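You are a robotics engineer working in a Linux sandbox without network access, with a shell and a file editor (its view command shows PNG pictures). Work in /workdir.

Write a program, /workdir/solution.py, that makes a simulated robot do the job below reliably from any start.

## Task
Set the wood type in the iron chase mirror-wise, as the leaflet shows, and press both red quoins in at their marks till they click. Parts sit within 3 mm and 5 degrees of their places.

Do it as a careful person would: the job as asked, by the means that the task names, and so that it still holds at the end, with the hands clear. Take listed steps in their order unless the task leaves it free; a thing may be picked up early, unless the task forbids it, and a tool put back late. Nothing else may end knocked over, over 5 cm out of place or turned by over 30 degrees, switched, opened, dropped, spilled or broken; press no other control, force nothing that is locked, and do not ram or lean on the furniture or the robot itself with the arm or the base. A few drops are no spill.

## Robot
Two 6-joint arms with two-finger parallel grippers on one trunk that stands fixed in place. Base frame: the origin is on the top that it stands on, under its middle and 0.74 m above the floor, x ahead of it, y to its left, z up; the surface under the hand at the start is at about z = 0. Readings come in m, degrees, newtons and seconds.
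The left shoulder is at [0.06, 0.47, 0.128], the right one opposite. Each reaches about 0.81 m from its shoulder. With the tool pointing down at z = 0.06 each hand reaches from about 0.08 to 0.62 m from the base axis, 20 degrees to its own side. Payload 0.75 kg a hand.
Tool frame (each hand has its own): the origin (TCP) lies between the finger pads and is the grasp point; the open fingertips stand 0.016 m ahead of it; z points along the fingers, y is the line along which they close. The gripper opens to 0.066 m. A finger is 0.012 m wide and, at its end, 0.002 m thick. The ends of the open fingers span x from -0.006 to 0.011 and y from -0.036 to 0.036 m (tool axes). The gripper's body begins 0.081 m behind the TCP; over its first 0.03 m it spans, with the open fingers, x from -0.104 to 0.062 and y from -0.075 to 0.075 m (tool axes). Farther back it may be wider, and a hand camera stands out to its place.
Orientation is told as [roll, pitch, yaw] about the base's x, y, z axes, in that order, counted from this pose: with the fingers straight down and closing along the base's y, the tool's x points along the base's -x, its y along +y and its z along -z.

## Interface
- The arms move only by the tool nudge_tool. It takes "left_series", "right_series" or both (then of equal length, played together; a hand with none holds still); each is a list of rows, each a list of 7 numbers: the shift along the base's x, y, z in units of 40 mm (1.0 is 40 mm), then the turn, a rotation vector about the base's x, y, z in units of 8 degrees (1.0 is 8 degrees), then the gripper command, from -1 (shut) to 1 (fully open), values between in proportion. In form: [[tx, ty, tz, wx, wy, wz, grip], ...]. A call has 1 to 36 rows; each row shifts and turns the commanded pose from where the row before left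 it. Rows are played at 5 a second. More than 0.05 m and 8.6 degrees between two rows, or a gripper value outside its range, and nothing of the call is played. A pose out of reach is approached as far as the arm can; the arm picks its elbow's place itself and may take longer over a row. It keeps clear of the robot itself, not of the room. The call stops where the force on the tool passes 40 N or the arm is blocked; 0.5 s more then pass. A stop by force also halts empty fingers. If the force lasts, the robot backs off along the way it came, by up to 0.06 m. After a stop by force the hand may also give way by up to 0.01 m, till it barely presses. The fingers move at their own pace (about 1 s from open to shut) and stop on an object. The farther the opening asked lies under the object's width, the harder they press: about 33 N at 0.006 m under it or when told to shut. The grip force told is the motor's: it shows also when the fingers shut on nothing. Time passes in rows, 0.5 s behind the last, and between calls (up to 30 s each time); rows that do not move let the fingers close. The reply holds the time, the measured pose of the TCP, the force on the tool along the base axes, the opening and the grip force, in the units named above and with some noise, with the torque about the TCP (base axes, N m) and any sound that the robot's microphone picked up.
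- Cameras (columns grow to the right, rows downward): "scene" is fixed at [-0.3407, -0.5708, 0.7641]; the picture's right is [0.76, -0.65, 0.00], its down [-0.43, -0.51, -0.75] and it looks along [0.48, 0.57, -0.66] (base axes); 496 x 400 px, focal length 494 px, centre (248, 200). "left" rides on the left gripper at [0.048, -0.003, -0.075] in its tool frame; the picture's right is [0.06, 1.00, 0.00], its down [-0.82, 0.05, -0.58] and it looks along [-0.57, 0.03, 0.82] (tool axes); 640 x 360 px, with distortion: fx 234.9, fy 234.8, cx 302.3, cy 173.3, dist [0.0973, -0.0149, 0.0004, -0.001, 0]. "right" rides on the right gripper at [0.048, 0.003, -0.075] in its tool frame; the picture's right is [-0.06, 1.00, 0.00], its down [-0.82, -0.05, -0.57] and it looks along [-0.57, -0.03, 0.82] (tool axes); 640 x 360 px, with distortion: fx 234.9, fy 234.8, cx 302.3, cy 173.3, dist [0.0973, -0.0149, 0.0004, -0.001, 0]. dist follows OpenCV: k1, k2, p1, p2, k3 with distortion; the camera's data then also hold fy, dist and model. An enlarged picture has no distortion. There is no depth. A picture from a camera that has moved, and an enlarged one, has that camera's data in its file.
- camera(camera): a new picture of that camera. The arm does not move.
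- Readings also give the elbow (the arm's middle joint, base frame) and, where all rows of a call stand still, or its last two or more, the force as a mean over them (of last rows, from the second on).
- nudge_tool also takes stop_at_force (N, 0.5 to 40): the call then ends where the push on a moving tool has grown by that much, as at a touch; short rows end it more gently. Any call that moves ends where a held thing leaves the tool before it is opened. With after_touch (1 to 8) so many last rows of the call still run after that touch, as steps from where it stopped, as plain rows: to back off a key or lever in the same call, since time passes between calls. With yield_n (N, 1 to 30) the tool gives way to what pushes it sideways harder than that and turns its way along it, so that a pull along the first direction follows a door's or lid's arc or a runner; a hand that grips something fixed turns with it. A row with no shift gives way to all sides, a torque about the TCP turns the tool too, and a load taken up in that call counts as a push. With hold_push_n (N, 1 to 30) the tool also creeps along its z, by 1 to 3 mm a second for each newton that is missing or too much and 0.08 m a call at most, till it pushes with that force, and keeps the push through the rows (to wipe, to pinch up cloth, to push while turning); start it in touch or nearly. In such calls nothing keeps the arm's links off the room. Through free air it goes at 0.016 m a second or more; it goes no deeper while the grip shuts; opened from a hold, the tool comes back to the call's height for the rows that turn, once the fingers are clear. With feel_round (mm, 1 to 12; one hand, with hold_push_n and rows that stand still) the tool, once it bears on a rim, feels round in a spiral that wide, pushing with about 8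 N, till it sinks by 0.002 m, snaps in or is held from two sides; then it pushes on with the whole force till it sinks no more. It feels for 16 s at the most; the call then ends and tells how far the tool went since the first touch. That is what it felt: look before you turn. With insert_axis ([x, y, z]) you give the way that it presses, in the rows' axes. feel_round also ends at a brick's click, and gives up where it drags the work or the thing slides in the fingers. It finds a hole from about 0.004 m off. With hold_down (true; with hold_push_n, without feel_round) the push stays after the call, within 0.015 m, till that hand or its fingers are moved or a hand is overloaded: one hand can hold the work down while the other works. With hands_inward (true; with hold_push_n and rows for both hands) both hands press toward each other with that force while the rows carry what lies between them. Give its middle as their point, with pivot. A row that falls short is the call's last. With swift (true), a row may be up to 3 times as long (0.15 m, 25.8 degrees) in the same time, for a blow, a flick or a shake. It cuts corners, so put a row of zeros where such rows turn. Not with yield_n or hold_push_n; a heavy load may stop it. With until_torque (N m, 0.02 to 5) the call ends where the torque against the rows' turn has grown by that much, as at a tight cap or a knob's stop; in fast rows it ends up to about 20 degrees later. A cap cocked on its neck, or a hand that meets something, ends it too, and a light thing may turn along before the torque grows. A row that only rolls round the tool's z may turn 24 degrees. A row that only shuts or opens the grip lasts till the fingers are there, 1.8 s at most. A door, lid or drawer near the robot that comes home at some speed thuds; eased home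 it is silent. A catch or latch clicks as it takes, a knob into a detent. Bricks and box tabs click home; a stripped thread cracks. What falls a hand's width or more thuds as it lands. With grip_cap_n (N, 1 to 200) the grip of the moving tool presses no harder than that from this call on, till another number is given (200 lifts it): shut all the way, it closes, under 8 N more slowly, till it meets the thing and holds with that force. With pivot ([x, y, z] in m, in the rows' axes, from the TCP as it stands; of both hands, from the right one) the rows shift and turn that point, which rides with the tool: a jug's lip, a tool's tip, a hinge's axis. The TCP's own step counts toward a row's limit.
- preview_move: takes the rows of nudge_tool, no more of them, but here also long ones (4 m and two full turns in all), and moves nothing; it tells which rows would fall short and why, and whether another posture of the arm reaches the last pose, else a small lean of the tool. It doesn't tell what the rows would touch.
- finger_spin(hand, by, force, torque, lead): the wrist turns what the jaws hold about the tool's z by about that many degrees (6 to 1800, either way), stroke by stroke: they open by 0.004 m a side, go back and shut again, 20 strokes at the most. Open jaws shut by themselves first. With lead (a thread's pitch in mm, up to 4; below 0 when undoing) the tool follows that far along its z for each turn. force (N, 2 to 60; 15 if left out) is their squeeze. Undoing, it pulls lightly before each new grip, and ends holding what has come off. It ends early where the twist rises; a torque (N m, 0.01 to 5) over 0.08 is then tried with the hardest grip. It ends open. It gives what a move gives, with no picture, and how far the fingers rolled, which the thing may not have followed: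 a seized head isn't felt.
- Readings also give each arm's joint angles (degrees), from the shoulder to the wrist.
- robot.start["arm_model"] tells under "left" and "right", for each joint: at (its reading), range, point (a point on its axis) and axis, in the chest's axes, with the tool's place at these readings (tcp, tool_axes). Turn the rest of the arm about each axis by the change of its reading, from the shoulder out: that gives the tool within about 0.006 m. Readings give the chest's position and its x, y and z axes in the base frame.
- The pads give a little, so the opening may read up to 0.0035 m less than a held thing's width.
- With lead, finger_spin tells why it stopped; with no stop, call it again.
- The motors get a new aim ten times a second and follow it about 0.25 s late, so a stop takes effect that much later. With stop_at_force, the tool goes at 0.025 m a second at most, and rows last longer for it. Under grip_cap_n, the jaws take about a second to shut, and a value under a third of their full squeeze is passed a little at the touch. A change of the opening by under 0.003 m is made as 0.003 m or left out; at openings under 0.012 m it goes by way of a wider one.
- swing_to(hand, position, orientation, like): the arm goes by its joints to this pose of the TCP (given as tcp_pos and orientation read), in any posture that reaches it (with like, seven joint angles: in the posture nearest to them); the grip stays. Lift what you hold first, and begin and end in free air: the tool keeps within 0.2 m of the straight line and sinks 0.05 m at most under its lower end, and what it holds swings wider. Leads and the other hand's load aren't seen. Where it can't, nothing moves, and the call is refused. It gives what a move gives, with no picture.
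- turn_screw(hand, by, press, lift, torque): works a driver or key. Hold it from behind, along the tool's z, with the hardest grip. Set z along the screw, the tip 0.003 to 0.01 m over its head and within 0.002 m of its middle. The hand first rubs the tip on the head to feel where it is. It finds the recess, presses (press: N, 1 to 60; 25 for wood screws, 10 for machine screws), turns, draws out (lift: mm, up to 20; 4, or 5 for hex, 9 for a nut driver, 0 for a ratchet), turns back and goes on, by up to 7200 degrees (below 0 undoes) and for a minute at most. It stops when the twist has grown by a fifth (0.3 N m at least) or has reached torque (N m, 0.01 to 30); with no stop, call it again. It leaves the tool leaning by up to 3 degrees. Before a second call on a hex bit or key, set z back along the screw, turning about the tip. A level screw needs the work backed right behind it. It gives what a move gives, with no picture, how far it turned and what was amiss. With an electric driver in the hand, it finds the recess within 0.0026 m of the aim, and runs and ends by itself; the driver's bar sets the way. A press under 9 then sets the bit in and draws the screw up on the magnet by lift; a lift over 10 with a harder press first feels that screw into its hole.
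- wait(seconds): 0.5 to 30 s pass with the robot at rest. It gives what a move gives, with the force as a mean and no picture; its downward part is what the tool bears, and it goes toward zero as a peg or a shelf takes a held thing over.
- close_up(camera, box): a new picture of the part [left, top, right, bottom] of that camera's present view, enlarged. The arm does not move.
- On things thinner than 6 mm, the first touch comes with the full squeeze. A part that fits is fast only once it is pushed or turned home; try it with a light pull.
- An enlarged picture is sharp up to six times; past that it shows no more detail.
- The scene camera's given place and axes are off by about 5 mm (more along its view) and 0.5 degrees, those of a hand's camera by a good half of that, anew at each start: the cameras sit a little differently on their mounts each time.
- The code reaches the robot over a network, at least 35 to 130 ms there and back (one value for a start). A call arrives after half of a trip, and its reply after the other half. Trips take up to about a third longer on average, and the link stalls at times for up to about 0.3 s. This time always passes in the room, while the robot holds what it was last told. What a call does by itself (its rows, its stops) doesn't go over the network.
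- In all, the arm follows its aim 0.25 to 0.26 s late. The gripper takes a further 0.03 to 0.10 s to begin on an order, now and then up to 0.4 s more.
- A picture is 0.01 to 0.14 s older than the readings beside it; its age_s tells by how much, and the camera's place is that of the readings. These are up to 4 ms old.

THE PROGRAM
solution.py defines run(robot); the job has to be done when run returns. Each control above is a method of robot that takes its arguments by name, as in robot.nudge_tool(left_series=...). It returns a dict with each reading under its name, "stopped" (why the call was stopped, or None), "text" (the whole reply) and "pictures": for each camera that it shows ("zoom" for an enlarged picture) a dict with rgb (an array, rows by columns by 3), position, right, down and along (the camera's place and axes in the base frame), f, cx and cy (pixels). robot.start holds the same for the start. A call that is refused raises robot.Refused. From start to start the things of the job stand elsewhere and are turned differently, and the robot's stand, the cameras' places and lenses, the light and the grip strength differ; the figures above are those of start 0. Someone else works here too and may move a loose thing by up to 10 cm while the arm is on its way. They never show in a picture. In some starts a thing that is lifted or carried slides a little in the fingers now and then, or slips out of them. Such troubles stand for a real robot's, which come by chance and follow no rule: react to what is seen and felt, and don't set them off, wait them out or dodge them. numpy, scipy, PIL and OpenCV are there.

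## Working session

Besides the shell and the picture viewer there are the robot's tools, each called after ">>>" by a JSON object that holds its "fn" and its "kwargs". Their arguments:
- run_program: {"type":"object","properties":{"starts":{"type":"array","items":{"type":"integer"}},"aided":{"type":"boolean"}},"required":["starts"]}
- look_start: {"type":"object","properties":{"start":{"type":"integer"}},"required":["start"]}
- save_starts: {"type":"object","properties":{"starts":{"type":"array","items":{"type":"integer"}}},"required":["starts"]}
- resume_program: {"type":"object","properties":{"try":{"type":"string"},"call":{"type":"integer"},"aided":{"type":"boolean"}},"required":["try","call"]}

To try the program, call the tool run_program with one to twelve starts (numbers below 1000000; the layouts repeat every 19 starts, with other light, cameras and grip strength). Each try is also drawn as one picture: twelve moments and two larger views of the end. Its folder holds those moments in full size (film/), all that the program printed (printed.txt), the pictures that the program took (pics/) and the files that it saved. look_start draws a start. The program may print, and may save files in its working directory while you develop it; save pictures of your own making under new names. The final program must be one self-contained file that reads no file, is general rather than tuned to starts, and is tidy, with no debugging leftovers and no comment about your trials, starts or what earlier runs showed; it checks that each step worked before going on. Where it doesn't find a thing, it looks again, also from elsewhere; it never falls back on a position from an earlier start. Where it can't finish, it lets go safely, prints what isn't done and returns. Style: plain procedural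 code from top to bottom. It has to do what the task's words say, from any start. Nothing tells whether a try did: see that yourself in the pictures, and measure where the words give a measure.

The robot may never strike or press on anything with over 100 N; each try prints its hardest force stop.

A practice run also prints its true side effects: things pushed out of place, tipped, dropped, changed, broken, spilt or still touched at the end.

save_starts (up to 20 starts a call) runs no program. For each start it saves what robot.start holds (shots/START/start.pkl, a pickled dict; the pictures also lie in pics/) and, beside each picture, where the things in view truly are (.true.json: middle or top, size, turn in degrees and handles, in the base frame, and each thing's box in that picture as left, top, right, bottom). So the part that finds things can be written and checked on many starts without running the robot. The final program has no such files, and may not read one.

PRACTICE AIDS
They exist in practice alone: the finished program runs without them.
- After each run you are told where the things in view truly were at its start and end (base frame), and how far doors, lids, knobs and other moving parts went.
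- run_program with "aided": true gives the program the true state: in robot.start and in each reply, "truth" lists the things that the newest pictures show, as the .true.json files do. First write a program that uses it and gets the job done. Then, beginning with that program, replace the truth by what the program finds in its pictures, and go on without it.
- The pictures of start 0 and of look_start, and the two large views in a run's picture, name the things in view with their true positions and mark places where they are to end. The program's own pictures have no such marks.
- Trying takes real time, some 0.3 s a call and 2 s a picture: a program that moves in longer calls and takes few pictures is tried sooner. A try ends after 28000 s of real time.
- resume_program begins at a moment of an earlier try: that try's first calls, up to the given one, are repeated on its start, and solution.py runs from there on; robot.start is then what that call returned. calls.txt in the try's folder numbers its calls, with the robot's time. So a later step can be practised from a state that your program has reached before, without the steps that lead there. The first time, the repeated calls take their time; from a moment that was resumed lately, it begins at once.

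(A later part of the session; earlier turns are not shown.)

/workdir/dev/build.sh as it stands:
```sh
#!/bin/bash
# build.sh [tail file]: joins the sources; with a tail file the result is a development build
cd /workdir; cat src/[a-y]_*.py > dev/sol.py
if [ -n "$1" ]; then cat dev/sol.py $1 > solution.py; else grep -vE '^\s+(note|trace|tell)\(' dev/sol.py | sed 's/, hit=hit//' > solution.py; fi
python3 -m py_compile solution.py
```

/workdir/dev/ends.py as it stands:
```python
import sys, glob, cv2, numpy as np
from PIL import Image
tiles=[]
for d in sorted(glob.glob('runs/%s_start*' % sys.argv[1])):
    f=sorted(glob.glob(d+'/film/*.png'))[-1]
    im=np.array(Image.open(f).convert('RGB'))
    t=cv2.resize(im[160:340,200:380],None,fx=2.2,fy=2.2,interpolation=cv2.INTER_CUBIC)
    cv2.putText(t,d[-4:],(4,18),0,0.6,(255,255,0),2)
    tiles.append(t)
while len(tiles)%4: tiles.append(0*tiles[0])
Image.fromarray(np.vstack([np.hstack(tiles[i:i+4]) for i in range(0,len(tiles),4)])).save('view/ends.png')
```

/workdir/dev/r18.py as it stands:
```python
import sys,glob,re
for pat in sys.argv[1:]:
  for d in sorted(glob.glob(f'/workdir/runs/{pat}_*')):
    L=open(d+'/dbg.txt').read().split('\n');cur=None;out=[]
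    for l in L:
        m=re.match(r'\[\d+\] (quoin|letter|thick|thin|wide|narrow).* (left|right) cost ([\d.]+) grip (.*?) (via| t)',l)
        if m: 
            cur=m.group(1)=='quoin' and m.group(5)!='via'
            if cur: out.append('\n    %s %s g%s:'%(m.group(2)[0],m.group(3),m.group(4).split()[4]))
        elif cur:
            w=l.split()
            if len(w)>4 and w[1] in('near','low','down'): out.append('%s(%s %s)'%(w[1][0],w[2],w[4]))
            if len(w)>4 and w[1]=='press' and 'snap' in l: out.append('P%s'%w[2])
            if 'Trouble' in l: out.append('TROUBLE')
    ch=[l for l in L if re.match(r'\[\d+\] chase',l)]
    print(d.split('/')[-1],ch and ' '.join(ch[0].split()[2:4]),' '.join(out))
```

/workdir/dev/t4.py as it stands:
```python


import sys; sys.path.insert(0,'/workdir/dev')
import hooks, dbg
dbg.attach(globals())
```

```bash
cd /workdir; python3 dev/r18.py 047 2>&1 | tail -30 | cut -c1-200
```

```text
047_start5014 238.1 51.9 
    l 0.1 g0.0: n(-3.4 10.4) n(-1.6 11.1) l(-0.1 2.5) d(-0.5 2.1) P15 
    r 0.1 g0.0: n(-2.1 12.9) n(-1.2 11.0) l(-1.3 1.1) d(-1.5 1.4) P19
047_start5015 288.6 -1.4 
    l 0.1 g0.0: n(-3.6 11.6) n(-0.5 11.8) l(-0.7 0.7) d(-1.0 1.4) P15 
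    l 0.1 g0.0: n(-3.7 12.5) n(-0.1 12.7) l(-0.5 1.1) d(-0.6 1.7) P11
047_start5016 282.7 3.8 
    l 0.1 g0.0: n(-2.9 12.6) n(-0.7 10.3) l(-0.5 1.4) d(-0.6 1.2) P11 
    r 0.1 g0.0: n(-3.4 12.4) n(-0.6 11.7) l(-0.8 1.1) d(-1.0 1.5) P11
047_start5017 284.0 1.1 
    l 0.1 g0.0: n(-3.1 12.1) n(-1.1 11.7) l(0.2 1.8) d(-0.2 1.1) P11 
    r 0.1 g0.0: n(-3.2 12.0) n(-0.3 12.0) l(1.2 1.1) d(0.7 1.1) P7
047_start5018 287.6 -1.1 
    l 0.1 g0.0: n(-3.7 12.0) n(0.3 12.0) l(-0.3 1.4) d(-0.4 0.6) P7 
    r 0.1 g0.0: n(-3.2 12.6) n(-0.8 11.4) l(0.3 1.9) d(0.3 1.5) P7
047_start5019 286.1 1.1 
    l 0.1 g0.0: n(-3.5 11.5) n(0.1 11.4) l(0.5 0.8) d(0.1 0.6) P7 
    r 0.1 g0.0: n(-2.8 11.3) n(0.8 12.9) l(0.9 2.3) d(0.6 2.0) P11
047_start5020 287.6 2.2 
    l 0.1 g0.0: n(-3.2 12.5) n(-1.1 12.1) l(-0.8 1.8) d(-1.0 1.6) P11 
    r 0.1 g0.0: n(-3.3 12.5) n(-1.8 12.2) l(-2.3 1.5) d(-2.6 1.0) P11
047_start5021 286.3 51.0 
    l 0.1 g0.0: n(-3.3 12.8) n(-0.4 11.0) l(-0.6 2.0) d(-0.9 1.0) P19 
    l 0.1 g0.0: n(-3.6 12.7) n(-0.4 12.2) l(-0.5 1.2) d(-0.3 1.8) P26
047_start5022 292.3 -49.9 
    r 0.1 g0.0: n(-3.5 14.9) n(-1.0 11.2) l(-0.8 2.1) d(-1.2 1.2) P19 
    r 0.1 g0.0: n(-3.0 13.0) n(-2.0 10.9) l(-0.7 1.8) d(-0.8 1.2) P7
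047_start5023 283.1 0.4 
    l 0.1 g0.0: n(-4.0 11.3) n(-0.4 10.7) l(-0.1 1.7) d(-0.3 0.7) P7 
    l 0.1 g0.0: n(-2.6 11.3) n(-0.3 11.0) l(0.3 1.3) d(-0.5 1.0) P11
```

```bash
cd /workdir; python3 dev/r18.py 047 2>&1 | head -6 | cut -c1-200; for r in 030 031 037 047; do python3 dev/r18.py $r 2>&1 | grep -o 'P[0-9]*' ; done | sort | uniq -c; cat > solution.py <<'EOF'
def run(robot):
    print(robot.start['text'])
    print(robot.start.get('heard'), robot.start['stopped'])
    robot.camera(camera='right')
    robot.close_up(camera='scene', box=[220, 170, 380, 300])
EOF
```

```text
047_start5005 289.7 -6.6 
    l 0.1 g0.0: n(-3.9 11.3) n(0.1 11.4) l(0.2 1.8) d(-0.2 0.9) P11 
    r 0.1 g0.0: n(-3.9 12.5) n(-1.6 10.4) l(-0.0 2.4) d(0.0 1.9) P23
047_start5013 287.7 102.1 
    l 0.1 g0.0: n(-4.2 11.2) n(-0.8 10.9) l(-0.5 2.3) d(-0.5 1.7) P11 
    l 0.1 g0.0: n(-2.7 11.5) n(-0.1 12.1) l(-0.5 2.4) d(-0.5 1.7) P11
     52 P11
     11 P15
      6 P19
      2 P23
      1 P26
     20 P7
```

>>> {"fn": "resume_program", "kwargs": {"try": "046_start5005", "call": 626}}

```text
start 5005: the program ran to its end; ended at 1178 s after 2 calls; force stops 1, the hardest at 40 N; side effects: type quoin1 is still touched; picture: runs/048_start5005/film.png
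truly, at the start (base frame, m): letter p block middle [0.268, -0.215, 0.012], turned 152.0 degrees; letter o block middle [0.328, 0.3, 0.012], turned 130.0 degrees; letter t block middle [0.384, -0.184, 0.012], turned -60.0 degrees; letter s block middle [0.158, 0.315, 0.012], turned -119.0 degrees; wide spacer middle [0.032, 0.276, 0.008], turned -137.0 degrees; ampersand block middle [0.111, -0.129, 0.012], turned 51.0 degrees; thin reglet middle [0.185, 0.215, 0.008], turned -17.0 degrees; letter p block middle [0.458, 0.118, 0.012], turned -16.0 degrees; letter r block middle [0.107, -0.223, 0.012], turned -137.0 degrees; letter i block middle [0.317, 0.202, 0.012], turned -82.0 degrees; letter n block middle [0.461, -0.22, 0.012], turned -104.0 degrees; letter t block middle [0.22, 0.382, 0.012], turned -86.0 degrees; letter s block middle [0.388, -0.276, 0.012], turned 159.0 degrees; narrow spacer middle [0.392, 0.191, 0.008], turned -87.0 degrees; thick reglet middle [0.473, -0.013, 0.008], turned 95.0 degrees; wedge quoin middle [0.393, 0.116, 0.008], turned -86.0 degrees
truly, at the end (base frame, m): letter p block middle [0.325, -0.072, 0.024], turned -90.0 degrees; letter o block middle [0.325, -0.042, 0.024], turned -90.0 degrees; letter t block middle [0.325, -0.014, 0.024], turned -90.0 degrees; letter s block middle [0.274, 0.057, 0.024], turned -90.0 degrees; wide spacer middle [0.325, 0.038, 0.02], turned 90.0 degrees; ampersand block middle [0.325, 0.068, 0.024], turned -90.0 degrees; thin reglet middle [0.3, 0.0, 0.02], turned -90.0 degrees; letter p block middle [0.274, -0.072, 0.024], turned -90.0 degrees; letter r block middle [0.274, -0.043, 0.024], turned -90.0 degrees; letter i block middle [0.274, -0.021, 0.024], turned 90.0 degrees; letter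 n block middle [0.274, 0.002, 0.024], turned -90.0 degrees; letter t block middle [0.274, 0.031, 0.024], turned -90.0 degrees; letter s block middle [0.325, 0.011, 0.024], turned -90.0 degrees; narrow spacer middle [0.274, 0.078, 0.02], turned 90.0 degrees; thick reglet middle [0.247, 0.0, 0.02], turned 90.0 degrees; wedge quoin middle [0.408, 0.187, 0.011], turned 103.0 degrees
time_s: 1178.0
left_tcp_pos: [0.3403, 0.4581, 0.166]
left_orientation: [6.1, 1.9, -8.6]
left_wrist_force: [0.2, 0.7, -0.5]
left_wrist_torque: [0.0, 0.0, 0.0]
left_width: 0.0558
left_grip_force: 0.0
left_joint angles: [6.8, -12.4, 0.0, 115.8, -6.3, 78.4, -0.6]
left_elbow: [0.0538, 0.471, 0.4339]
right_tcp_pos: [0.2236, 0.0437, 0.0351]
right_orientation: [-0.7, 8.3, -177.8]
right_wrist_force: [-2.4, -6.5, 1.9]
right_wrist_torque: [0.24, -0.1, 0.05]
right_width: 0.0428
right_grip_force: 32.9
right_joint angles: [75.2, 40.5, 0.0, 66.0, -8.3, 70.7, -104.5]
right_elbow: [0.121, -0.2382, 0.318]
right joints allow a turn about the tool's z of: [280.0, -70.0]
chest position: [-0.0001, 0.0, 0.128]
chest axes: [[1.0, 0.0, 0.0], [0.0, 1.0, 0.0], [0.0, 0.0, 1.0]]
stops so far: 1, the hardest at 40 N
stopped in row 4 (right hand): the force on the tool passed its limit at 40 N (the readings are from after the stop); the commanded pose is now the measured one
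None stopped in row 4 (right hand): the force on the tool passed its limit at 40 N (the readings are from after the stop); the commanded pose is now the measured one
```

```bash
cd /workdir; dev/build.sh dev/t4.py; ls runs/048_start5005/pics | tail; python3 - <<'EOF'
import glob, cv2, numpy as np
fs=sorted(glob.glob('runs/048_start5005/pics/*.png'))[-2:]
ims=[cv2.imread(f) for f in fs]
ims=[cv2.resize(i,None,fx=500/i.shape[0],fy=500/i.shape[0],interpolation=cv2.INTER_CUBIC) for i in ims]
cv2.imwrite('view/a.png',np.hstack(ims)); print(fs)
EOF
```

```text
682_right.json
682_right.png
683_zoom.json
683_zoom.png
['runs/048_start5005/pics/682_right.png', 'runs/048_start5005/pics/683_zoom.png']
```

View /workdir/view/a.png

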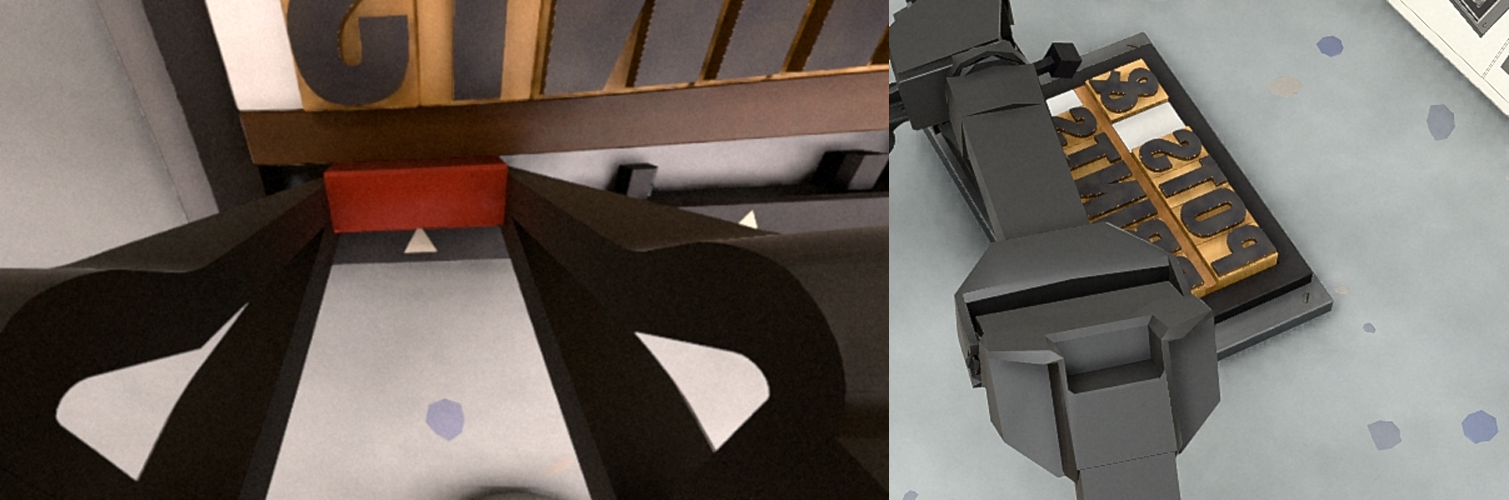

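>>> {"fn": "run_program", "kwargs": {"starts": [6001,6002,6003,6004,6005,6006,6007,6008,6009,6010,6011,6012]}}

```text
start 6001: the program ran to its end; ended at 1380 s after 752 calls; force stops 0; side effects: none; picture: runs/049_start6001/film.png
truly, at the start (base frame, m): letter p block middle [0.13, -0.197, 0.012], turned 88.0 degrees; letter o block middle [0.122, 0.1, 0.012], turned -49.0 degrees; letter t block middle [0.115, -0.305, 0.012], turned -69.0 degrees; letter s block middle [0.098, 0.327, 0.012], turned 110.0 degrees; wide spacer middle [0.447, 0.375, 0.008], turned 76.0 degrees; ampersand block middle [0.117, 0.196, 0.012], turned 128.0 degrees; thin reglet middle [0.292, 0.524, 0.008], turned 142.0 degrees; letter p block middle [0.455, 0.303, 0.012], turned 20.0 degrees; letter r block middle [0.409, -0.06, 0.012], turned -22.0 degrees; letter i block middle [0.318, -0.045, 0.012], turned -8.0 degrees; letter n block middle [0.117, -0.091, 0.012], turned 133.0 degrees; letter t block middle [0.334, 0.377, 0.012], turned 86.0 degrees; letter s block middle [0.216, -0.092, 0.012], turned -120.0 degrees; narrow spacer middle [0.298, 0.292, 0.008], turned -112.0 degrees; thick reglet middle [0.314, -0.167, 0.008], turned 70.0 degrees; wedge quoin middle [0.422, 0.229, 0.008], turned -176.0 degrees
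truly, at the end (base frame, m): letter p block middle [0.325, 0.028, 0.024], turned -90.0 degrees; letter o block middle [0.325, 0.058, 0.024], turned 90.0 degrees; letter t block middle [0.274, 0.131, 0.024], turned -90.0 degrees; letter s block middle [0.274, 0.157, 0.024], turned -90.0 degrees; wide spacer middle [0.325, 0.137, 0.02], turned -90.0 degrees; ampersand block middle [0.325, 0.168, 0.024], turned -90.0 degrees; thin reglet middle [0.3, 0.1, 0.02], turned 90.0 degrees; letter p block middle [0.274, 0.028, 0.024], turned -90.0 degrees; letter r block middle [0.274, 0.057, 0.024], turned -90.0 degrees; letter i block middle [0.274, 0.079, 0.024], turned 90.0 degrees; letter n block middle [0.274, 0.102, 0.024], turned -90.0 degrees; letter t block middle [0.325, 0.086, 0.024], turned -90.0 degrees; letter s block middle [0.325, 0.111, 0.024], turned -90.0 degrees; narrow spacer middle [0.274, 0.178, 0.02], turned 90.0 degrees; thick reglet middle [0.247, 0.1, 0.02], turned 90.0 degrees; wedge quoin middle [0.232, 0.145, 0.023], turned 90.0 degrees
[752] The forme is set, and both quoins have clicked home.

start 6002: the program ran to its end; ended at 1241 s after 686 calls; force stops 0; side effects: none; picture: runs/049_start6002/film.png
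truly, at the start (base frame, m): letter p block middle [0.362, -0.17, 0.012], turned 151.0 degrees; letter o block middle [0.29, 0.303, 0.012], turned -13.0 degrees; letter t block middle [0.069, 0.125, 0.012], turned 49.0 degrees; letter s block middle [0.414, 0.401, 0.012], turned 37.0 degrees; wide spacer middle [0.311, 0.219, 0.008], turned 139.0 degrees; ampersand block middle [0.429, -0.205, 0.012], turned 170.0 degrees; thin reglet middle [0.172, 0.23, 0.008], turned 7.0 degrees; letter p block middle [0.193, 0.448, 0.012], turned -27.0 degrees; letter r block middle [0.274, -0.209, 0.012], turned 33.0 degrees; letter i block middle [0.122, 0.017, 0.012], turned -172.0 degrees; letter n block middle [0.292, -0.135, 0.012], turned -123.0 degrees; letter t block middle [0.186, 0.348, 0.012], turned -167.0 degrees; letter s block middle [0.08, -0.05, 0.012], turned -120.0 degrees; narrow spacer middle [0.043, 0.243, 0.008], turned -97.0 degrees; thick reglet middle [0.435, -0.033, 0.008], turned -93.0 degrees; wedge quoin middle [0.388, 0.072, 0.011], turned -105.0 degrees
truly, at the end (base frame, m): letter p block middle [0.275, -0.022, 0.024], turned -90.0 degrees; letter o block middle [0.275, 0.008, 0.024], turned -90.0 degrees; letter t block middle [0.275, 0.036, 0.024], turned -90.0 degrees; letter s block middle [0.224, 0.107, 0.024], turned -90.0 degrees; wide spacer middle [0.275, 0.087, 0.02], turned 90.0 degrees; ampersand block middle [0.275, 0.118, 0.024], turned -90.0 degrees; thin reglet middle [0.25, 0.05, 0.02], turned -90.0 degrees; letter p block middle [0.224, -0.022, 0.024], turned -90.0 degrees; letter r block middle [0.224, 0.007, 0.024], turned -90.0 degrees; letter i block middle [0.224, 0.029, 0.024], turned -90.0 degrees; letter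 n block middle [0.224, 0.052, 0.024], turned -90.0 degrees; letter t block middle [0.224, 0.081, 0.024], turned -90.0 degrees; letter s block middle [0.275, 0.061, 0.024], turned -90.0 degrees; narrow spacer middle [0.224, 0.128, 0.02], turned -90.0 degrees; thick reglet middle [0.197, 0.05, 0.02], turned -90.0 degrees; wedge quoin middle [0.182, 0.095, 0.023], turned 90.0 degrees
[329] Trouble: the narrow spacer is not where it was
[686] The forme is set, and both quoins have clicked home.

start 6003: the program ran to its end; ended at 1459 s after 754 calls; force stops 0; side effects: none; picture: runs/049_start6003/film.png
truly, at the start (base frame, m): letter p block middle [0.46, -0.183, 0.012], turned 90.0 degrees; letter o block middle [0.209, 0.149, 0.012], turned 21.0 degrees; letter t block middle [0.18, -0.2, 0.012], turned -58.0 degrees; letter s block middle [0.344, 0.21, 0.012], turned 120.0 degrees; wide spacer middle [0.335, 0.352, 0.008], turned 84.0 degrees; ampersand block middle [0.249, -0.208, 0.012], turned -13.0 degrees; thin reglet middle [0.103, 0.03, 0.008], turned 70.0 degrees; letter p block middle [0.061, 0.338, 0.012], turned -102.0 degrees; letter r block middle [0.21, -0.311, 0.012], turned -113.0 degrees; letter i block middle [0.407, 0.013, 0.012], turned 24.0 degrees; letter n block middle [0.423, -0.333, 0.012], turned -103.0 degrees; letter t block middle [0.266, 0.298, 0.012], turned 133.0 degrees; letter s block middle [0.08, -0.093, 0.012], turned -104.0 degrees; narrow spacer middle [0.22, 0.207, 0.008], turned 62.0 degrees; thick reglet middle [0.38, -0.207, 0.008], turned 79.0 degrees; wedge quoin middle [0.435, 0.138, 0.008], turned -106.0 degrees
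truly, at the end (base frame, m): letter p block middle [0.325, -0.072, 0.024], turned -90.0 degrees; letter o block middle [0.325, -0.042, 0.024], turned 90.0 degrees; letter t block middle [0.325, -0.014, 0.024], turned -90.0 degrees; letter s block middle [0.325, 0.012, 0.024], turned -90.0 degrees; wide spacer middle [0.325, 0.038, 0.02], turned 90.0 degrees; ampersand block middle [0.325, 0.068, 0.024], turned -90.0 degrees; thin reglet middle [0.3, 0.0, 0.02], turned 90.0 degrees; letter p block middle [0.274, -0.072, 0.024], turned -90.0 degrees; letter r block middle [0.274, -0.043, 0.024], turned -90.0 degrees; letter i block middle [0.274, -0.022, 0.024], turned -90.0 degrees; letter n block middle [0.274, 0.002, 0.024], turned -90.0 degrees; letter t block middle [0.274, 0.031, 0.024], turned -90.0 degrees; letter s block middle [0.274, 0.057, 0.024], turned -90.0 degrees; narrow spacer middle [0.274, 0.078, 0.02], turned 90.0 degrees; thick reglet middle [0.247, 0.0, 0.02], turned 90.0 degrees; wedge quoin middle [0.232, 0.045, 0.023], turned 90.0 degrees
[194] Trouble: the letter T is not where it was
[754] The forme is set, and both quoins have clicked home.

start 6004: the program ran to its end; ended at 1380 s after 702 calls; force stops 0; side effects: none; picture: runs/049_start6004/film.png
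truly, at the start (base frame, m): letter p block middle [0.109, -0.023, 0.012], turned 157.0 degrees; letter o block middle [0.318, 0.181, 0.012], turned 28.0 degrees; letter t block middle [0.366, -0.162, 0.012], turned 69.0 degrees; letter s block middle [0.446, 0.377, 0.012], turned -167.0 degrees; wide spacer middle [0.424, 0.047, 0.008], turned -162.0 degrees; ampersand block middle [0.289, -0.214, 0.012], turned 163.0 degrees; thin reglet middle [0.266, 0.317, 0.008], turned 141.0 degrees; letter p block middle [0.014, 0.31, 0.012], turned 65.0 degrees; letter r block middle [0.504, -0.312, 0.012], turned 177.0 degrees; letter i block middle [0.159, 0.295, 0.012], turned -111.0 degrees; letter n block middle [0.158, -0.152, 0.012], turned -13.0 degrees; letter t block middle [0.097, 0.174, 0.012], turned 144.0 degrees; letter s block middle [0.326, -0.283, 0.012], turned 133.0 degrees; narrow spacer middle [0.147, 0.074, 0.008], turned 179.0 degrees; thick reglet middle [0.056, -0.241, 0.008], turned -98.0 degrees; wedge quoin middle [0.386, 0.152, 0.008], turned -175.0 degrees
truly, at the end (base frame, m): letter p block middle [0.325, -0.072, 0.024], turned -90.0 degrees; letter o block middle [0.325, -0.042, 0.024], turned 90.0 degrees; letter t block middle [0.325, -0.014, 0.024], turned -90.0 degrees; letter s block middle [0.274, 0.057, 0.024], turned -90.0 degrees; wide spacer middle [0.325, 0.037, 0.02], turned -90.0 degrees; ampersand block middle [0.325, 0.068, 0.024], turned -90.0 degrees; thin reglet middle [0.3, 0.0, 0.02], turned 90.0 degrees; letter p block middle [0.274, -0.072, 0.024], turned -90.0 degrees; letter r block middle [0.274, -0.043, 0.024], turned -90.0 degrees; letter i block middle [0.274, -0.021, 0.024], turned 90.0 degrees;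 letter n block middle [0.274, 0.002, 0.024], turned -90.0 degrees; letter t block middle [0.274, 0.031, 0.024], turned -90.0 degrees; letter s block middle [0.325, 0.011, 0.024], turned -90.0 degrees; narrow spacer middle [0.274, 0.078, 0.02], turned 90.0 degrees; thick reglet middle [0.247, 0.0, 0.02], turned -90.0 degrees; wedge quoin middle [0.232, 0.045, 0.023], turned 90.0 degrees
[382] Trouble: the letter N lies otherwise than thought
[530] Trouble: the thick reglet is no longer below the hand
[534] Trouble: the thick reglet is not where it was
[702] The forme is set, and both quoins have clicked home.

start 6005: the program ran to its end; ended at 1277 s after 672 calls; force stops 0; side effects: none; picture: runs/049_start6005/film.png
truly, at the start (base frame, m): letter p block middle [0.139, -0.233, 0.012], turned -25.0 degrees; letter o block middle [0.191, 0.216, 0.012], turned 89.0 degrees; letter t block middle [0.452, -0.183, 0.012], turned 75.0 degrees; letter s block middle [0.035, 0.294, 0.012], turned -61.0 degrees; wide spacer middle [0.335, 0.281, 0.008], turned 119.0 degrees; ampersand block middle [0.174, -0.119, 0.012], turned 169.0 degrees; thin reglet middle [0.403, 0.249, 0.008], turned 90.0 degrees; letter p block middle [0.305, 0.199, 0.012], turned -90.0 degrees; letter r block middle [0.148, 0.0, 0.012], turned 123.0 degrees; letter i block middle [0.273, 0.293, 0.012], turned -33.0 degrees; letter n block middle [0.454, -0.032, 0.012], turned 158.0 degrees; letter t block middle [0.048, 0.106, 0.012], turned 30.0 degrees; letter s block middle [0.21, -0.272, 0.012], turned 113.0 degrees; narrow spacer middle [0.082, 0.216, 0.008], turned -137.0 degrees; thick reglet middle [0.416, -0.308, 0.008], turned 169.0 degrees; wedge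 quoin middle [0.43, 0.098, 0.008], turned -100.0 degrees
truly, at the end (base frame, m): letter p block middle [0.325, -0.072, 0.024], turned -90.0 degrees; letter o block middle [0.325, -0.042, 0.024], turned 90.0 degrees; letter t block middle [0.325, -0.014, 0.024], turned -90.0 degrees; letter s block middle [0.274, 0.057, 0.024], turned -90.0 degrees; wide spacer middle [0.325, 0.037, 0.02], turned 90.0 degrees; ampersand block middle [0.325, 0.068, 0.024], turned -90.0 degrees; thin reglet middle [0.3, 0.0, 0.02], turned -90.0 degrees; letter p block middle [0.274, -0.072, 0.024], turned -90.0 degrees; letter r block middle [0.274, -0.043, 0.024], turned -90.0 degrees; letter i block middle [0.274, -0.022, 0.024], turned -90.0 degrees; letter n block middle [0.274, 0.002, 0.024], turned -90.0 degrees; letter t block middle [0.274, 0.031, 0.024], turned -90.0 degrees; letter s block middle [0.325, 0.011, 0.024], turned -90.0 degrees; narrow spacer middle [0.274, 0.078, 0.02], turned 90.0 degrees; thick reglet middle [0.247, 0.0, 0.02], turned -90.0 degrees; wedge quoin middle [0.232, 0.045, 0.023], turned 90.0 degrees
[672] The forme is set, and both quoins have clicked home.

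start 6006: the program ran to its end; ended at 1308 s after 684 calls; force stops 0; side effects: none; picture: runs/049_start6006/film.png
truly, at the start (base frame, m): letter p block middle [0.448, -0.219, 0.012], turned 69.0 degrees; letter o block middle [0.323, 0.286, 0.012], turned 79.0 degrees; letter t block middle [0.093, -0.188, 0.012], turned -149.0 degrees; letter s block middle [0.176, 0.159, 0.012], turned -116.0 degrees; wide spacer middle [0.449, 0.076, 0.008], turned 168.0 degrees; ampersand block middle [0.479, -0.012, 0.012], turned -33.0 degrees; thin reglet middle [0.365, 0.193, 0.008], turned 39.0 degrees; letter p block middle [0.135, 0.297, 0.012], turned -143.0 degrees; letter r block middle [0.16, -0.331, 0.012], turned 9.0 degrees; letter i block middle [0.239, 0.252, 0.012], turned 145.0 degrees; letter n block middle [0.123, -0.01, 0.012], turned -165.0 degrees; letter t block middle [0.478, 0.175, 0.012], turned -30.0 degrees; letter s block middle [0.317, -0.298, 0.012], turned 150.0 degrees; narrow spacer middle [0.128, 0.097, 0.008], turned 71.0 degrees; thick reglet middle [0.378, -0.316, 0.008], turned -98.0 degrees; wedge quoin middle [0.413, -0.042, 0.008], turned 129.0 degrees
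truly, at the end (base frame, m): letter p block middle [0.325, -0.072, 0.024], turned -90.0 degrees; letter o block middle [0.325, -0.042, 0.024], turned -90.0 degrees; letter t block middle [0.274, 0.031, 0.024], turned -90.0 degrees; letter s block middle [0.325, 0.011, 0.024], turned -90.0 degrees; wide spacer middle [0.325, 0.038, 0.02], turned -90.0 degrees; ampersand block middle [0.325, 0.068, 0.024], turned -90.0 degrees; thin reglet middle [0.3, 0.0, 0.02], turned 90.0 degrees; letter p block middle [0.274, -0.072, 0.024], turned -90.0 degrees; letter r block middle [0.274, -0.043, 0.024], turned -90.0 degrees; letter i block middle [0.274, -0.021, 0.024], turned 90.0 degrees; letter n block middle [0.274, 0.002, 0.024], turned -90.0 degrees; letter t block middle [0.325, -0.014, 0.024], turned -90.0 degrees; letter s block middle [0.274, 0.057, 0.024], turned -90.0 degrees; narrow spacer middle [0.274, 0.078, 0.02], turned 90.0 degrees; thick reglet middle [0.247, 0.0, 0.02], turned 90.0 degrees; wedge quoin middle [0.232, 0.045, 0.023], turned 90.0 degrees
[684] The forme is set, and both quoins have clicked home.

start 6007: the program ran to its end; ended at 1344 s after 717 calls; force stops 0; side effects: none; picture: runs/049_start6007/film.png
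truly, at the start (base frame, m): letter p block middle [0.402, 0.0, 0.012], turned -166.0 degrees; letter o block middle [0.256, -0.187, 0.012], turned 82.0 degrees; letter t block middle [0.029, -0.251, 0.012], turned 1.0 degrees; letter s block middle [0.258, 0.451, 0.012], turned -44.0 degrees; wide spacer middle [0.34, 0.256, 0.008], turned 25.0 degrees; ampersand block middle [0.467, -0.056, 0.012], turned 140.0 degrees; thin reglet middle [0.169, 0.196, 0.008], turned -144.0 degrees; letter r block middle [0.526, -0.254, 0.012], turned -118.0 degrees; letter i block middle [0.132, -0.018, 0.012], turned 99.0 degrees; letter n block middle [0.046, -0.161, 0.012], turned -177.0 degrees; letter t block middle [0.345, 0.19, 0.012], turned 0.0 degrees; letter s block middle [0.299, -0.292, 0.012], turned 43.0 degrees; narrow spacer middle [0.397, 0.294, 0.008], turned -141.0 degrees; thick reglet middle [0.383, -0.261, 0.008], turned 84.0 degrees; wedge quoin middle [0.438, 0.173, 0.008], turned 149.0 degrees; wedge quoin middle [0.395, -0.132, 0.008], turned 105.0 degrees
truly, at the end (base frame, m): letter p block middle [0.325, -0.072, 0.024], turned -90.0 degrees; letter o block middle [0.325, -0.042, 0.024], turned 90.0 degrees; letter t block middle [0.274, 0.031, 0.024], turned -90.0 degrees; letter s block middle [0.274, 0.057, 0.024], turned -90.0 degrees; wide spacer middle [0.325, 0.038, 0.02], turned -90.0 degrees; ampersand block middle [0.325, 0.068, 0.024], turned -90.0 degrees; thin reglet middle [0.3, 0.0, 0.02], turned 90.0 degrees; letter p block middle [0.274, -0.072, 0.024], turned -90.0 degrees; letter r block middle [0.274, -0.043, 0.024], turned -90.0 degrees; letter i block middle [0.274, -0.021, 0.024], turned 90.0 degrees; letter n block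 middle [0.274, 0.002, 0.024], turned -90.0 degrees; letter t block middle [0.325, -0.014, 0.024], turned -90.0 degrees; letter s block middle [0.325, 0.011, 0.024], turned -90.0 degrees; narrow spacer middle [0.274, 0.078, 0.02], turned -90.0 degrees; thick reglet middle [0.247, 0.0, 0.02], turned -90.0 degrees; wedge quoin middle [0.232, 0.045, 0.023], turned 90.0 degrees
[121] Trouble: something is in the way of the right hand
[717] The forme is set, and both quoins have clicked home.

start 6008: the program ran to its end; ended at 1314 s after 706 calls; force stops 0; side effects: none; picture: runs/049_start6008/film.png
truly, at the start (base frame, m): letter p block middle [0.118, -0.015, 0.012], turned -54.0 degrees; letter o block middle [0.428, 0.399, 0.012], turned 123.0 degrees; letter t block middle [0.465, -0.147, 0.012], turned 57.0 degrees; letter s block middle [0.065, 0.125, 0.012], turned 108.0 degrees; wide spacer middle [0.46, 0.136, 0.008], turned -43.0 degrees; ampersand block middle [0.238, -0.27, 0.012], turned -114.0 degrees; thin reglet middle [0.281, 0.341, 0.008], turned 180.0 degrees; letter p block middle [0.26, 0.246, 0.012], turned 31.0 degrees; letter r block middle [0.464, -0.281, 0.012], turned -45.0 degrees; letter i block middle [0.392, 0.229, 0.012], turned 163.0 degrees; letter n block middle [0.27, -0.183, 0.012], turned -63.0 degrees; letter t block middle [0.315, 0.392, 0.012], turned -26.0 degrees; letter s block middle [0.161, -0.091, 0.012], turned 13.0 degrees; narrow spacer middle [0.135, 0.081, 0.008], turned -140.0 degrees; thick reglet middle [0.36, -0.261, 0.008], turned -83.0 degrees; wedge quoin middle [0.411, 0.053, 0.008], turned -64.0 degrees
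truly, at the end (base frame, m): letter p block middle [0.325, -0.072, 0.024], turned -90.0 degrees; letter o block middle [0.325, -0.042, 0.024], turned 90.0 degrees; letter t block middle [0.325, -0.014, 0.024], turned -90.0 degrees; letter s block middle [0.274, 0.057, 0.024], turned -90.0 degrees; wide spacer middle [0.325, 0.038, 0.02], turned -90.0 degrees; ampersand block middle [0.325, 0.068, 0.024], turned -90.0 degrees; thin reglet middle [0.3, 0.0, 0.02], turned 90.0 degrees; letter p block middle [0.274, -0.072, 0.024], turned -90.0 degrees; letter r block middle [0.274, -0.043, 0.024], turned -90.0 degrees; letter i block middle [0.274, -0.021, 0.024], turned 90.0 degrees; letter n block middle [0.274, 0.002, 0.024], turned -90.0 degrees; letter t block middle [0.274, 0.031, 0.024], turned -90.0 degrees; letter s block middle [0.325, 0.011, 0.024], turned -90.0 degrees; narrow spacer middle [0.274, 0.078, 0.02], turned 90.0 degrees; thick reglet middle [0.247, 0.0, 0.02], turned -90.0 degrees; wedge quoin middle [0.232, 0.045, 0.023], turned 90.0 degrees
[169] Trouble: the letter S is not where it was
[706] The forme is set, and both quoins have clicked home.

start 6009: the program ran to its end; ended at 1338 s after 702 calls; force stops 0; side effects: none; picture: runs/049_start6009/film.png
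truly, at the start (base frame, m): letter p block middle [0.223, -0.188, 0.012], turned 102.0 degrees; letter o block middle [0.253, 0.351, 0.012], turned 111.0 degrees; letter t block middle [0.368, -0.101, 0.012], turned -67.0 degrees; letter s block middle [0.061, 0.271, 0.012], turned 98.0 degrees; wide spacer middle [0.232, 0.272, 0.008], turned 72.0 degrees; ampersand block middle [0.418, 0.11, 0.012], turned -18.0 degrees; thin reglet middle [0.38, 0.316, 0.008], turned -93.0 degrees; letter p block middle [0.244, 0.536, 0.012], turned 77.0 degrees; letter r block middle [0.124, -0.024, 0.012], turned -13.0 degrees; letter i block middle [0.456, 0.244, 0.012], turned -125.0 degrees; letter n block middle [0.449, -0.059, 0.012], turned 56.0 degrees; letter t block middle [0.148, 0.115, 0.012], turned -70.0 degrees; letter s block middle [0.133, -0.175, 0.012], turned -33.0 degrees; narrow spacer middle [0.335, 0.381, 0.008], turned 20.0 degrees; thick reglet middle [0.458, -0.222, 0.008], turned 44.0 degrees; wedge quoin middle [0.455, 0.175, 0.008], turned -154.0 degrees
truly, at the end (base frame, m): letter p block middle [0.325, -0.022, 0.024], turned -90.0 degrees; letter o block middle [0.325, 0.008, 0.024], turned 90.0 degrees; letter t block middle [0.325, 0.036, 0.024], turned -90.0 degrees; letter s block middle [0.274, 0.106, 0.024], turned -90.0 degrees; wide spacer middle [0.325, 0.087, 0.02], turned -90.0 degrees; ampersand block middle [0.325, 0.118, 0.024], turned -90.0 degrees; thin reglet middle [0.3, 0.05, 0.02], turned 90.0 degrees; letter p block middle [0.274, -0.022, 0.024], turned -90.0 degrees; letter r block middle [0.274, 0.007, 0.024], turned -90.0 degrees; letter i block middle [0.274, 0.029, 0.024], turned -90.0 degrees; letter n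 block middle [0.274, 0.052, 0.024], turned -90.0 degrees; letter t block middle [0.274, 0.081, 0.024], turned -90.0 degrees; letter s block middle [0.325, 0.061, 0.024], turned -90.0 degrees; narrow spacer middle [0.274, 0.128, 0.02], turned 90.0 degrees; thick reglet middle [0.247, 0.05, 0.02], turned 90.0 degrees; wedge quoin middle [0.232, 0.005, 0.023], turned 90.0 degrees
[702] The forme is set, and both quoins have clicked home.

start 6010: the program ran to its end; ended at 1255 s after 664 calls; force stops 0; side effects: none; picture: runs/049_start6010/film.png
truly, at the start (base frame, m): letter p block middle [0.458, -0.266, 0.012], turned -179.0 degrees; letter o block middle [0.176, 0.303, 0.012], turned -3.0 degrees; letter t block middle [0.252, -0.237, 0.012], turned -179.0 degrees; letter s block middle [0.446, 0.303, 0.012], turned 95.0 degrees; wide spacer middle [0.413, 0.37, 0.008], turned -107.0 degrees; ampersand block middle [0.069, -0.199, 0.012], turned -66.0 degrees; thin reglet middle [0.428, 0.182, 0.008], turned 63.0 degrees; letter p block middle [0.109, -0.092, 0.012], turned 138.0 degrees; letter r block middle [0.451, -0.346, 0.012], turned -142.0 degrees; letter i block middle [0.365, 0.298, 0.012], turned 78.0 degrees; letter n block middle [0.165, -0.266, 0.012], turned 104.0 degrees; letter t block middle [0.096, 0.257, 0.012], turned 26.0 degrees; letter s block middle [0.163, -0.175, 0.012], turned 61.0 degrees; narrow spacer middle [0.319, 0.369, 0.008], turned -131.0 degrees; thick reglet middle [0.338, -0.294, 0.008], turned -76.0 degrees; wedge quoin middle [0.433, -0.048, 0.008], turned -132.0 degrees
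truly, at the end (base frame, m): letter p block middle [0.325, -0.122, 0.024], turned -90.0 degrees; letter o block middle [0.325, -0.092, 0.024], turned -90.0 degrees; letter t block middle [0.325, -0.064, 0.024], turned -90.0 degrees; letter s block middle [0.274, 0.007, 0.024], turned -90.0 degrees; wide spacer middle [0.325, -0.012, 0.02], turned -90.0 degrees; ampersand block middle [0.325, 0.018, 0.024], turned -90.0 degrees; thin reglet middle [0.3, -0.034, 0.026], turned 90.0 degrees; letter p block middle [0.274, -0.122, 0.024], turned -90.0 degrees; letter r block middle [0.274, -0.093, 0.024], turned -90.0 degrees; letter i block middle [0.274, -0.071, 0.024], turned 90.0 degrees; letter n block middle [0.274, -0.048, 0.024], turned -90.0 degrees; letter t block middle [0.274, -0.019, 0.024], turned -90.0 degrees; letter s block middle [0.325, -0.038, 0.024], turned -90.0 degrees; narrow spacer middle [0.274, 0.028, 0.02], turned 90.0 degrees; thick reglet middle [0.247, -0.05, 0.02], turned -90.0 degrees; wedge quoin middle [0.232, -0.005, 0.023], turned -90.0 degrees
[664] The forme is set, and both quoins have clicked home.

start 6011: the program ran to its end; ended at 1355 s after 756 calls; force stops 0; side effects: none; picture: runs/049_start6011/film.png
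truly, at the start (base frame, m): letter p block middle [0.06, -0.328, 0.012], turned -147.0 degrees; letter o block middle [0.33, 0.422, 0.012], turned 82.0 degrees; letter t block middle [0.085, -0.223, 0.012], turned 150.0 degrees; letter s block middle [0.336, 0.201, 0.012], turned -8.0 degrees; wide spacer middle [0.464, -0.028, 0.008], turned -72.0 degrees; ampersand block middle [0.122, -0.143, 0.012], turned 111.0 degrees; thin reglet middle [0.396, 0.339, 0.008], turned -92.0 degrees; letter p block middle [0.148, 0.372, 0.012], turned 16.0 degrees; letter r block middle [0.48, -0.199, 0.012], turned 143.0 degrees; letter i block middle [0.158, 0.014, 0.012], turned 3.0 degrees; letter n block middle [0.362, -0.237, 0.012], turned -4.0 degrees; letter t block middle [0.445, 0.237, 0.012], turned 148.0 degrees; letter s block middle [0.258, -0.256, 0.012], turned 171.0 degrees; narrow spacer middle [0.241, 0.247, 0.008], turned -70.0 degrees; thick reglet middle [0.36, -0.318, 0.008], turned -3.0 degrees; wedge quoin middle [0.494, 0.097, 0.008], turned 75.0 degrees
truly, at the end (base frame, m): letter p block middle [0.325, -0.072, 0.024], turned -90.0 degrees; letter o block middle [0.325, -0.042, 0.024], turned -90.0 degrees; letter t block middle [0.274, 0.031, 0.024], turned -90.0 degrees; letter s block middle [0.325, 0.011, 0.024], turned -90.0 degrees; wide spacer middle [0.325, 0.037, 0.02], turned -90.0 degrees; ampersand block middle [0.325, 0.068, 0.024], turned -90.0 degrees; thin reglet middle [0.3, 0.0, 0.02], turned -90.0 degrees; letter p block middle [0.274, -0.072, 0.024], turned -90.0 degrees; letter r block middle [0.274, -0.043, 0.024], turned -90.0 degrees; letter i block middle [0.274, -0.021, 0.024], turned 90.0 degrees; letter n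 block middle [0.274, 0.002, 0.024], turned -90.0 degrees; letter t block middle [0.325, -0.014, 0.024], turned -90.0 degrees; letter s block middle [0.274, 0.057, 0.024], turned -90.0 degrees; narrow spacer middle [0.274, 0.078, 0.02], turned -90.0 degrees; thick reglet middle [0.247, 0.0, 0.02], turned 90.0 degrees; wedge quoin middle [0.232, -0.045, 0.023], turned 90.0 degrees
[756] The forme is set, and both quoins have clicked home.

start 6012: the program ran to its end; ended at 1479 s after 747 calls; force stops 0; side effects: none; picture: runs/049_start6012/film.png
truly, at the start (base frame, m): letter p block middle [0.268, -0.215, 0.012], turned 152.0 degrees; letter o block middle [0.328, 0.3, 0.012], turned 130.0 degrees; letter t block middle [0.384, -0.184, 0.012], turned -60.0 degrees; letter s block middle [0.158, 0.315, 0.012], turned -119.0 degrees; wide spacer middle [0.032, 0.276, 0.008], turned -137.0 degrees; ampersand block middle [0.111, -0.129, 0.012], turned 51.0 degrees; thin reglet middle [0.185, 0.215, 0.008], turned -17.0 degrees; letter p block middle [0.458, 0.118, 0.012], turned -16.0 degrees; letter r block middle [0.107, -0.223, 0.012], turned -137.0 degrees; letter i block middle [0.317, 0.202, 0.012], turned -82.0 degrees; letter n block middle [0.461, -0.22, 0.012], turned -104.0 degrees; letter t block middle [0.22, 0.382, 0.012], turned -86.0 degrees; letter s block middle [0.388, -0.276, 0.012], turned 159.0 degrees; narrow spacer middle [0.392, 0.191, 0.008], turned -87.0 degrees; thick reglet middle [0.473, -0.013, 0.008], turned 95.0 degrees; wedge quoin middle [0.393, 0.116, 0.008], turned -86.0 degrees
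truly, at the end (base frame, m): letter p block middle [0.325, -0.072, 0.024], turned -90.0 degrees; letter o block middle [0.325, -0.042, 0.024], turned -90.0 degrees; letter t block middle [0.325, -0.014, 0.024], turned -90.0 degrees; letter s block middle [0.274, 0.057, 0.024], turned -90.0 degrees; wide spacer middle [0.325, 0.037, 0.02], turned -90.0 degrees; ampersand block middle [0.325, 0.068, 0.024], turned -90.0 degrees; thin reglet middle [0.3, 0.0, 0.02], turned -90.0 degrees; letter p block middle [0.274, -0.072, 0.024], turned -90.0 degrees; letter r block middle [0.274, -0.043, 0.024], turned -90.0 degrees; letter i block middle [0.274, -0.022, 0.024], turned -90.0 degrees; letter n block middle [0.274, 0.002, 0.024], turned -90.0 degrees; letter t block middle [0.274, 0.031, 0.024], turned -90.0 degrees; letter s block middle [0.325, 0.011, 0.024], turned -90.0 degrees; narrow spacer middle [0.274, 0.078, 0.02], turned -90.0 degrees; thick reglet middle [0.247, 0.0, 0.02], turned 90.0 degrees; wedge quoin middle [0.232, 0.045, 0.023], turned 90.0 degrees
[376] Trouble: the letter N is not where it was
[469] Trouble: the letter N lies otherwise than thought
[747] The forme is set, and both quoins have clicked home.
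```

```bash
cd /workdir; grep -n "thin" runs/049_start6010/dbg.txt | cut -c1-190 | head -30; python3 dev/ends.py 049; cat dev/pic.py | head -30
```

```text
2:[112] [('K', 318, -434), ('E', 241, -434), ('O', 181, 304), ('N', 175, -266), ('&', 78, -202), ('T', 100, 257), ('S', 451, 307), ('P', 117, -93), ('R', 460, -344), ('quoin', 460, -142), ('
69:[265] thin reglet 433.1 186.2 0.4 -0.8 -0.8 63.2 left cost 0.8 grip 0.0 0.0 7.9 -15.7 0.0 179.3  t 1048
70:[269]     identify thin reglet share 0.80 n 349 strain 8.4 | 431.3 182.8 -5.1 -0.3 -1.8 -116.9
71:[271]     second thin reglet share 0.78 n 263 strain 1.4 | 430.8 181.9 -4.9 -0.5 -1.9 -117.0
72:[276]     grip thin reglet share 0.78 n 216 strain 3.9 | moved -6.7 0.0 0.2 0.1 -3.0 0.1 | grip -6.9 0.1 6.2 -20.3 -0.1 178.7 w 7.2
73:[278]     grip thin reglet share 0.80 n 216 strain 0.3 | moved -0.4 0.1 0.1 0.0 -0.3 -0.1 | grip -7.3 0.1 6.0 20.7 0.1 -178.8 w 7.2
80:[293]     place thin reglet share 0.68 n 270 strain 7.0 | -1.8 3.3 0.3 0.4 0.4 -89.8
82:[299]     push thin reglet 0.7 -0.0 0.2 0.2 0.1 -0.2
91:[305]     place thin reglet share 0.79 n 435 strain 0.7 | 15.1 -0.0 -0.1 0.3 -0.1 -90.4
261:[664] END & -0.1 0.1 0.0 -0.1 | wide spacer 0.1 0.3 0.0 -0.1 | S 0.0 -0.2 0.0 -0.1 | T 0.0 -0.2 0.0 0.0 | O 0.0 -0.2 0.0 0.3 | P 0.0 0.1 0.0 0.1 | thin reglet 0.1 -0.0 0.0 -0.4
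import sys;sys.path.insert(0,'/workdir/dev');import hooks,numpy as np
ims=[];labs=[]
for a in sys.argv[1:]:
    if '_' in a: L=hooks.read(a);continue
    n=int(a)
    while not L[n][2].get('pictures'): n+=1
    ims.append(((list(hooks.unpack(L[n][2])['pictures'].values())[0]['rgb']/255)**.75*255).astype(np.uint8));labs.append(n)
hooks.montage(ims,n=min(3,len(ims)),size=(560,315),labels=labs)
```

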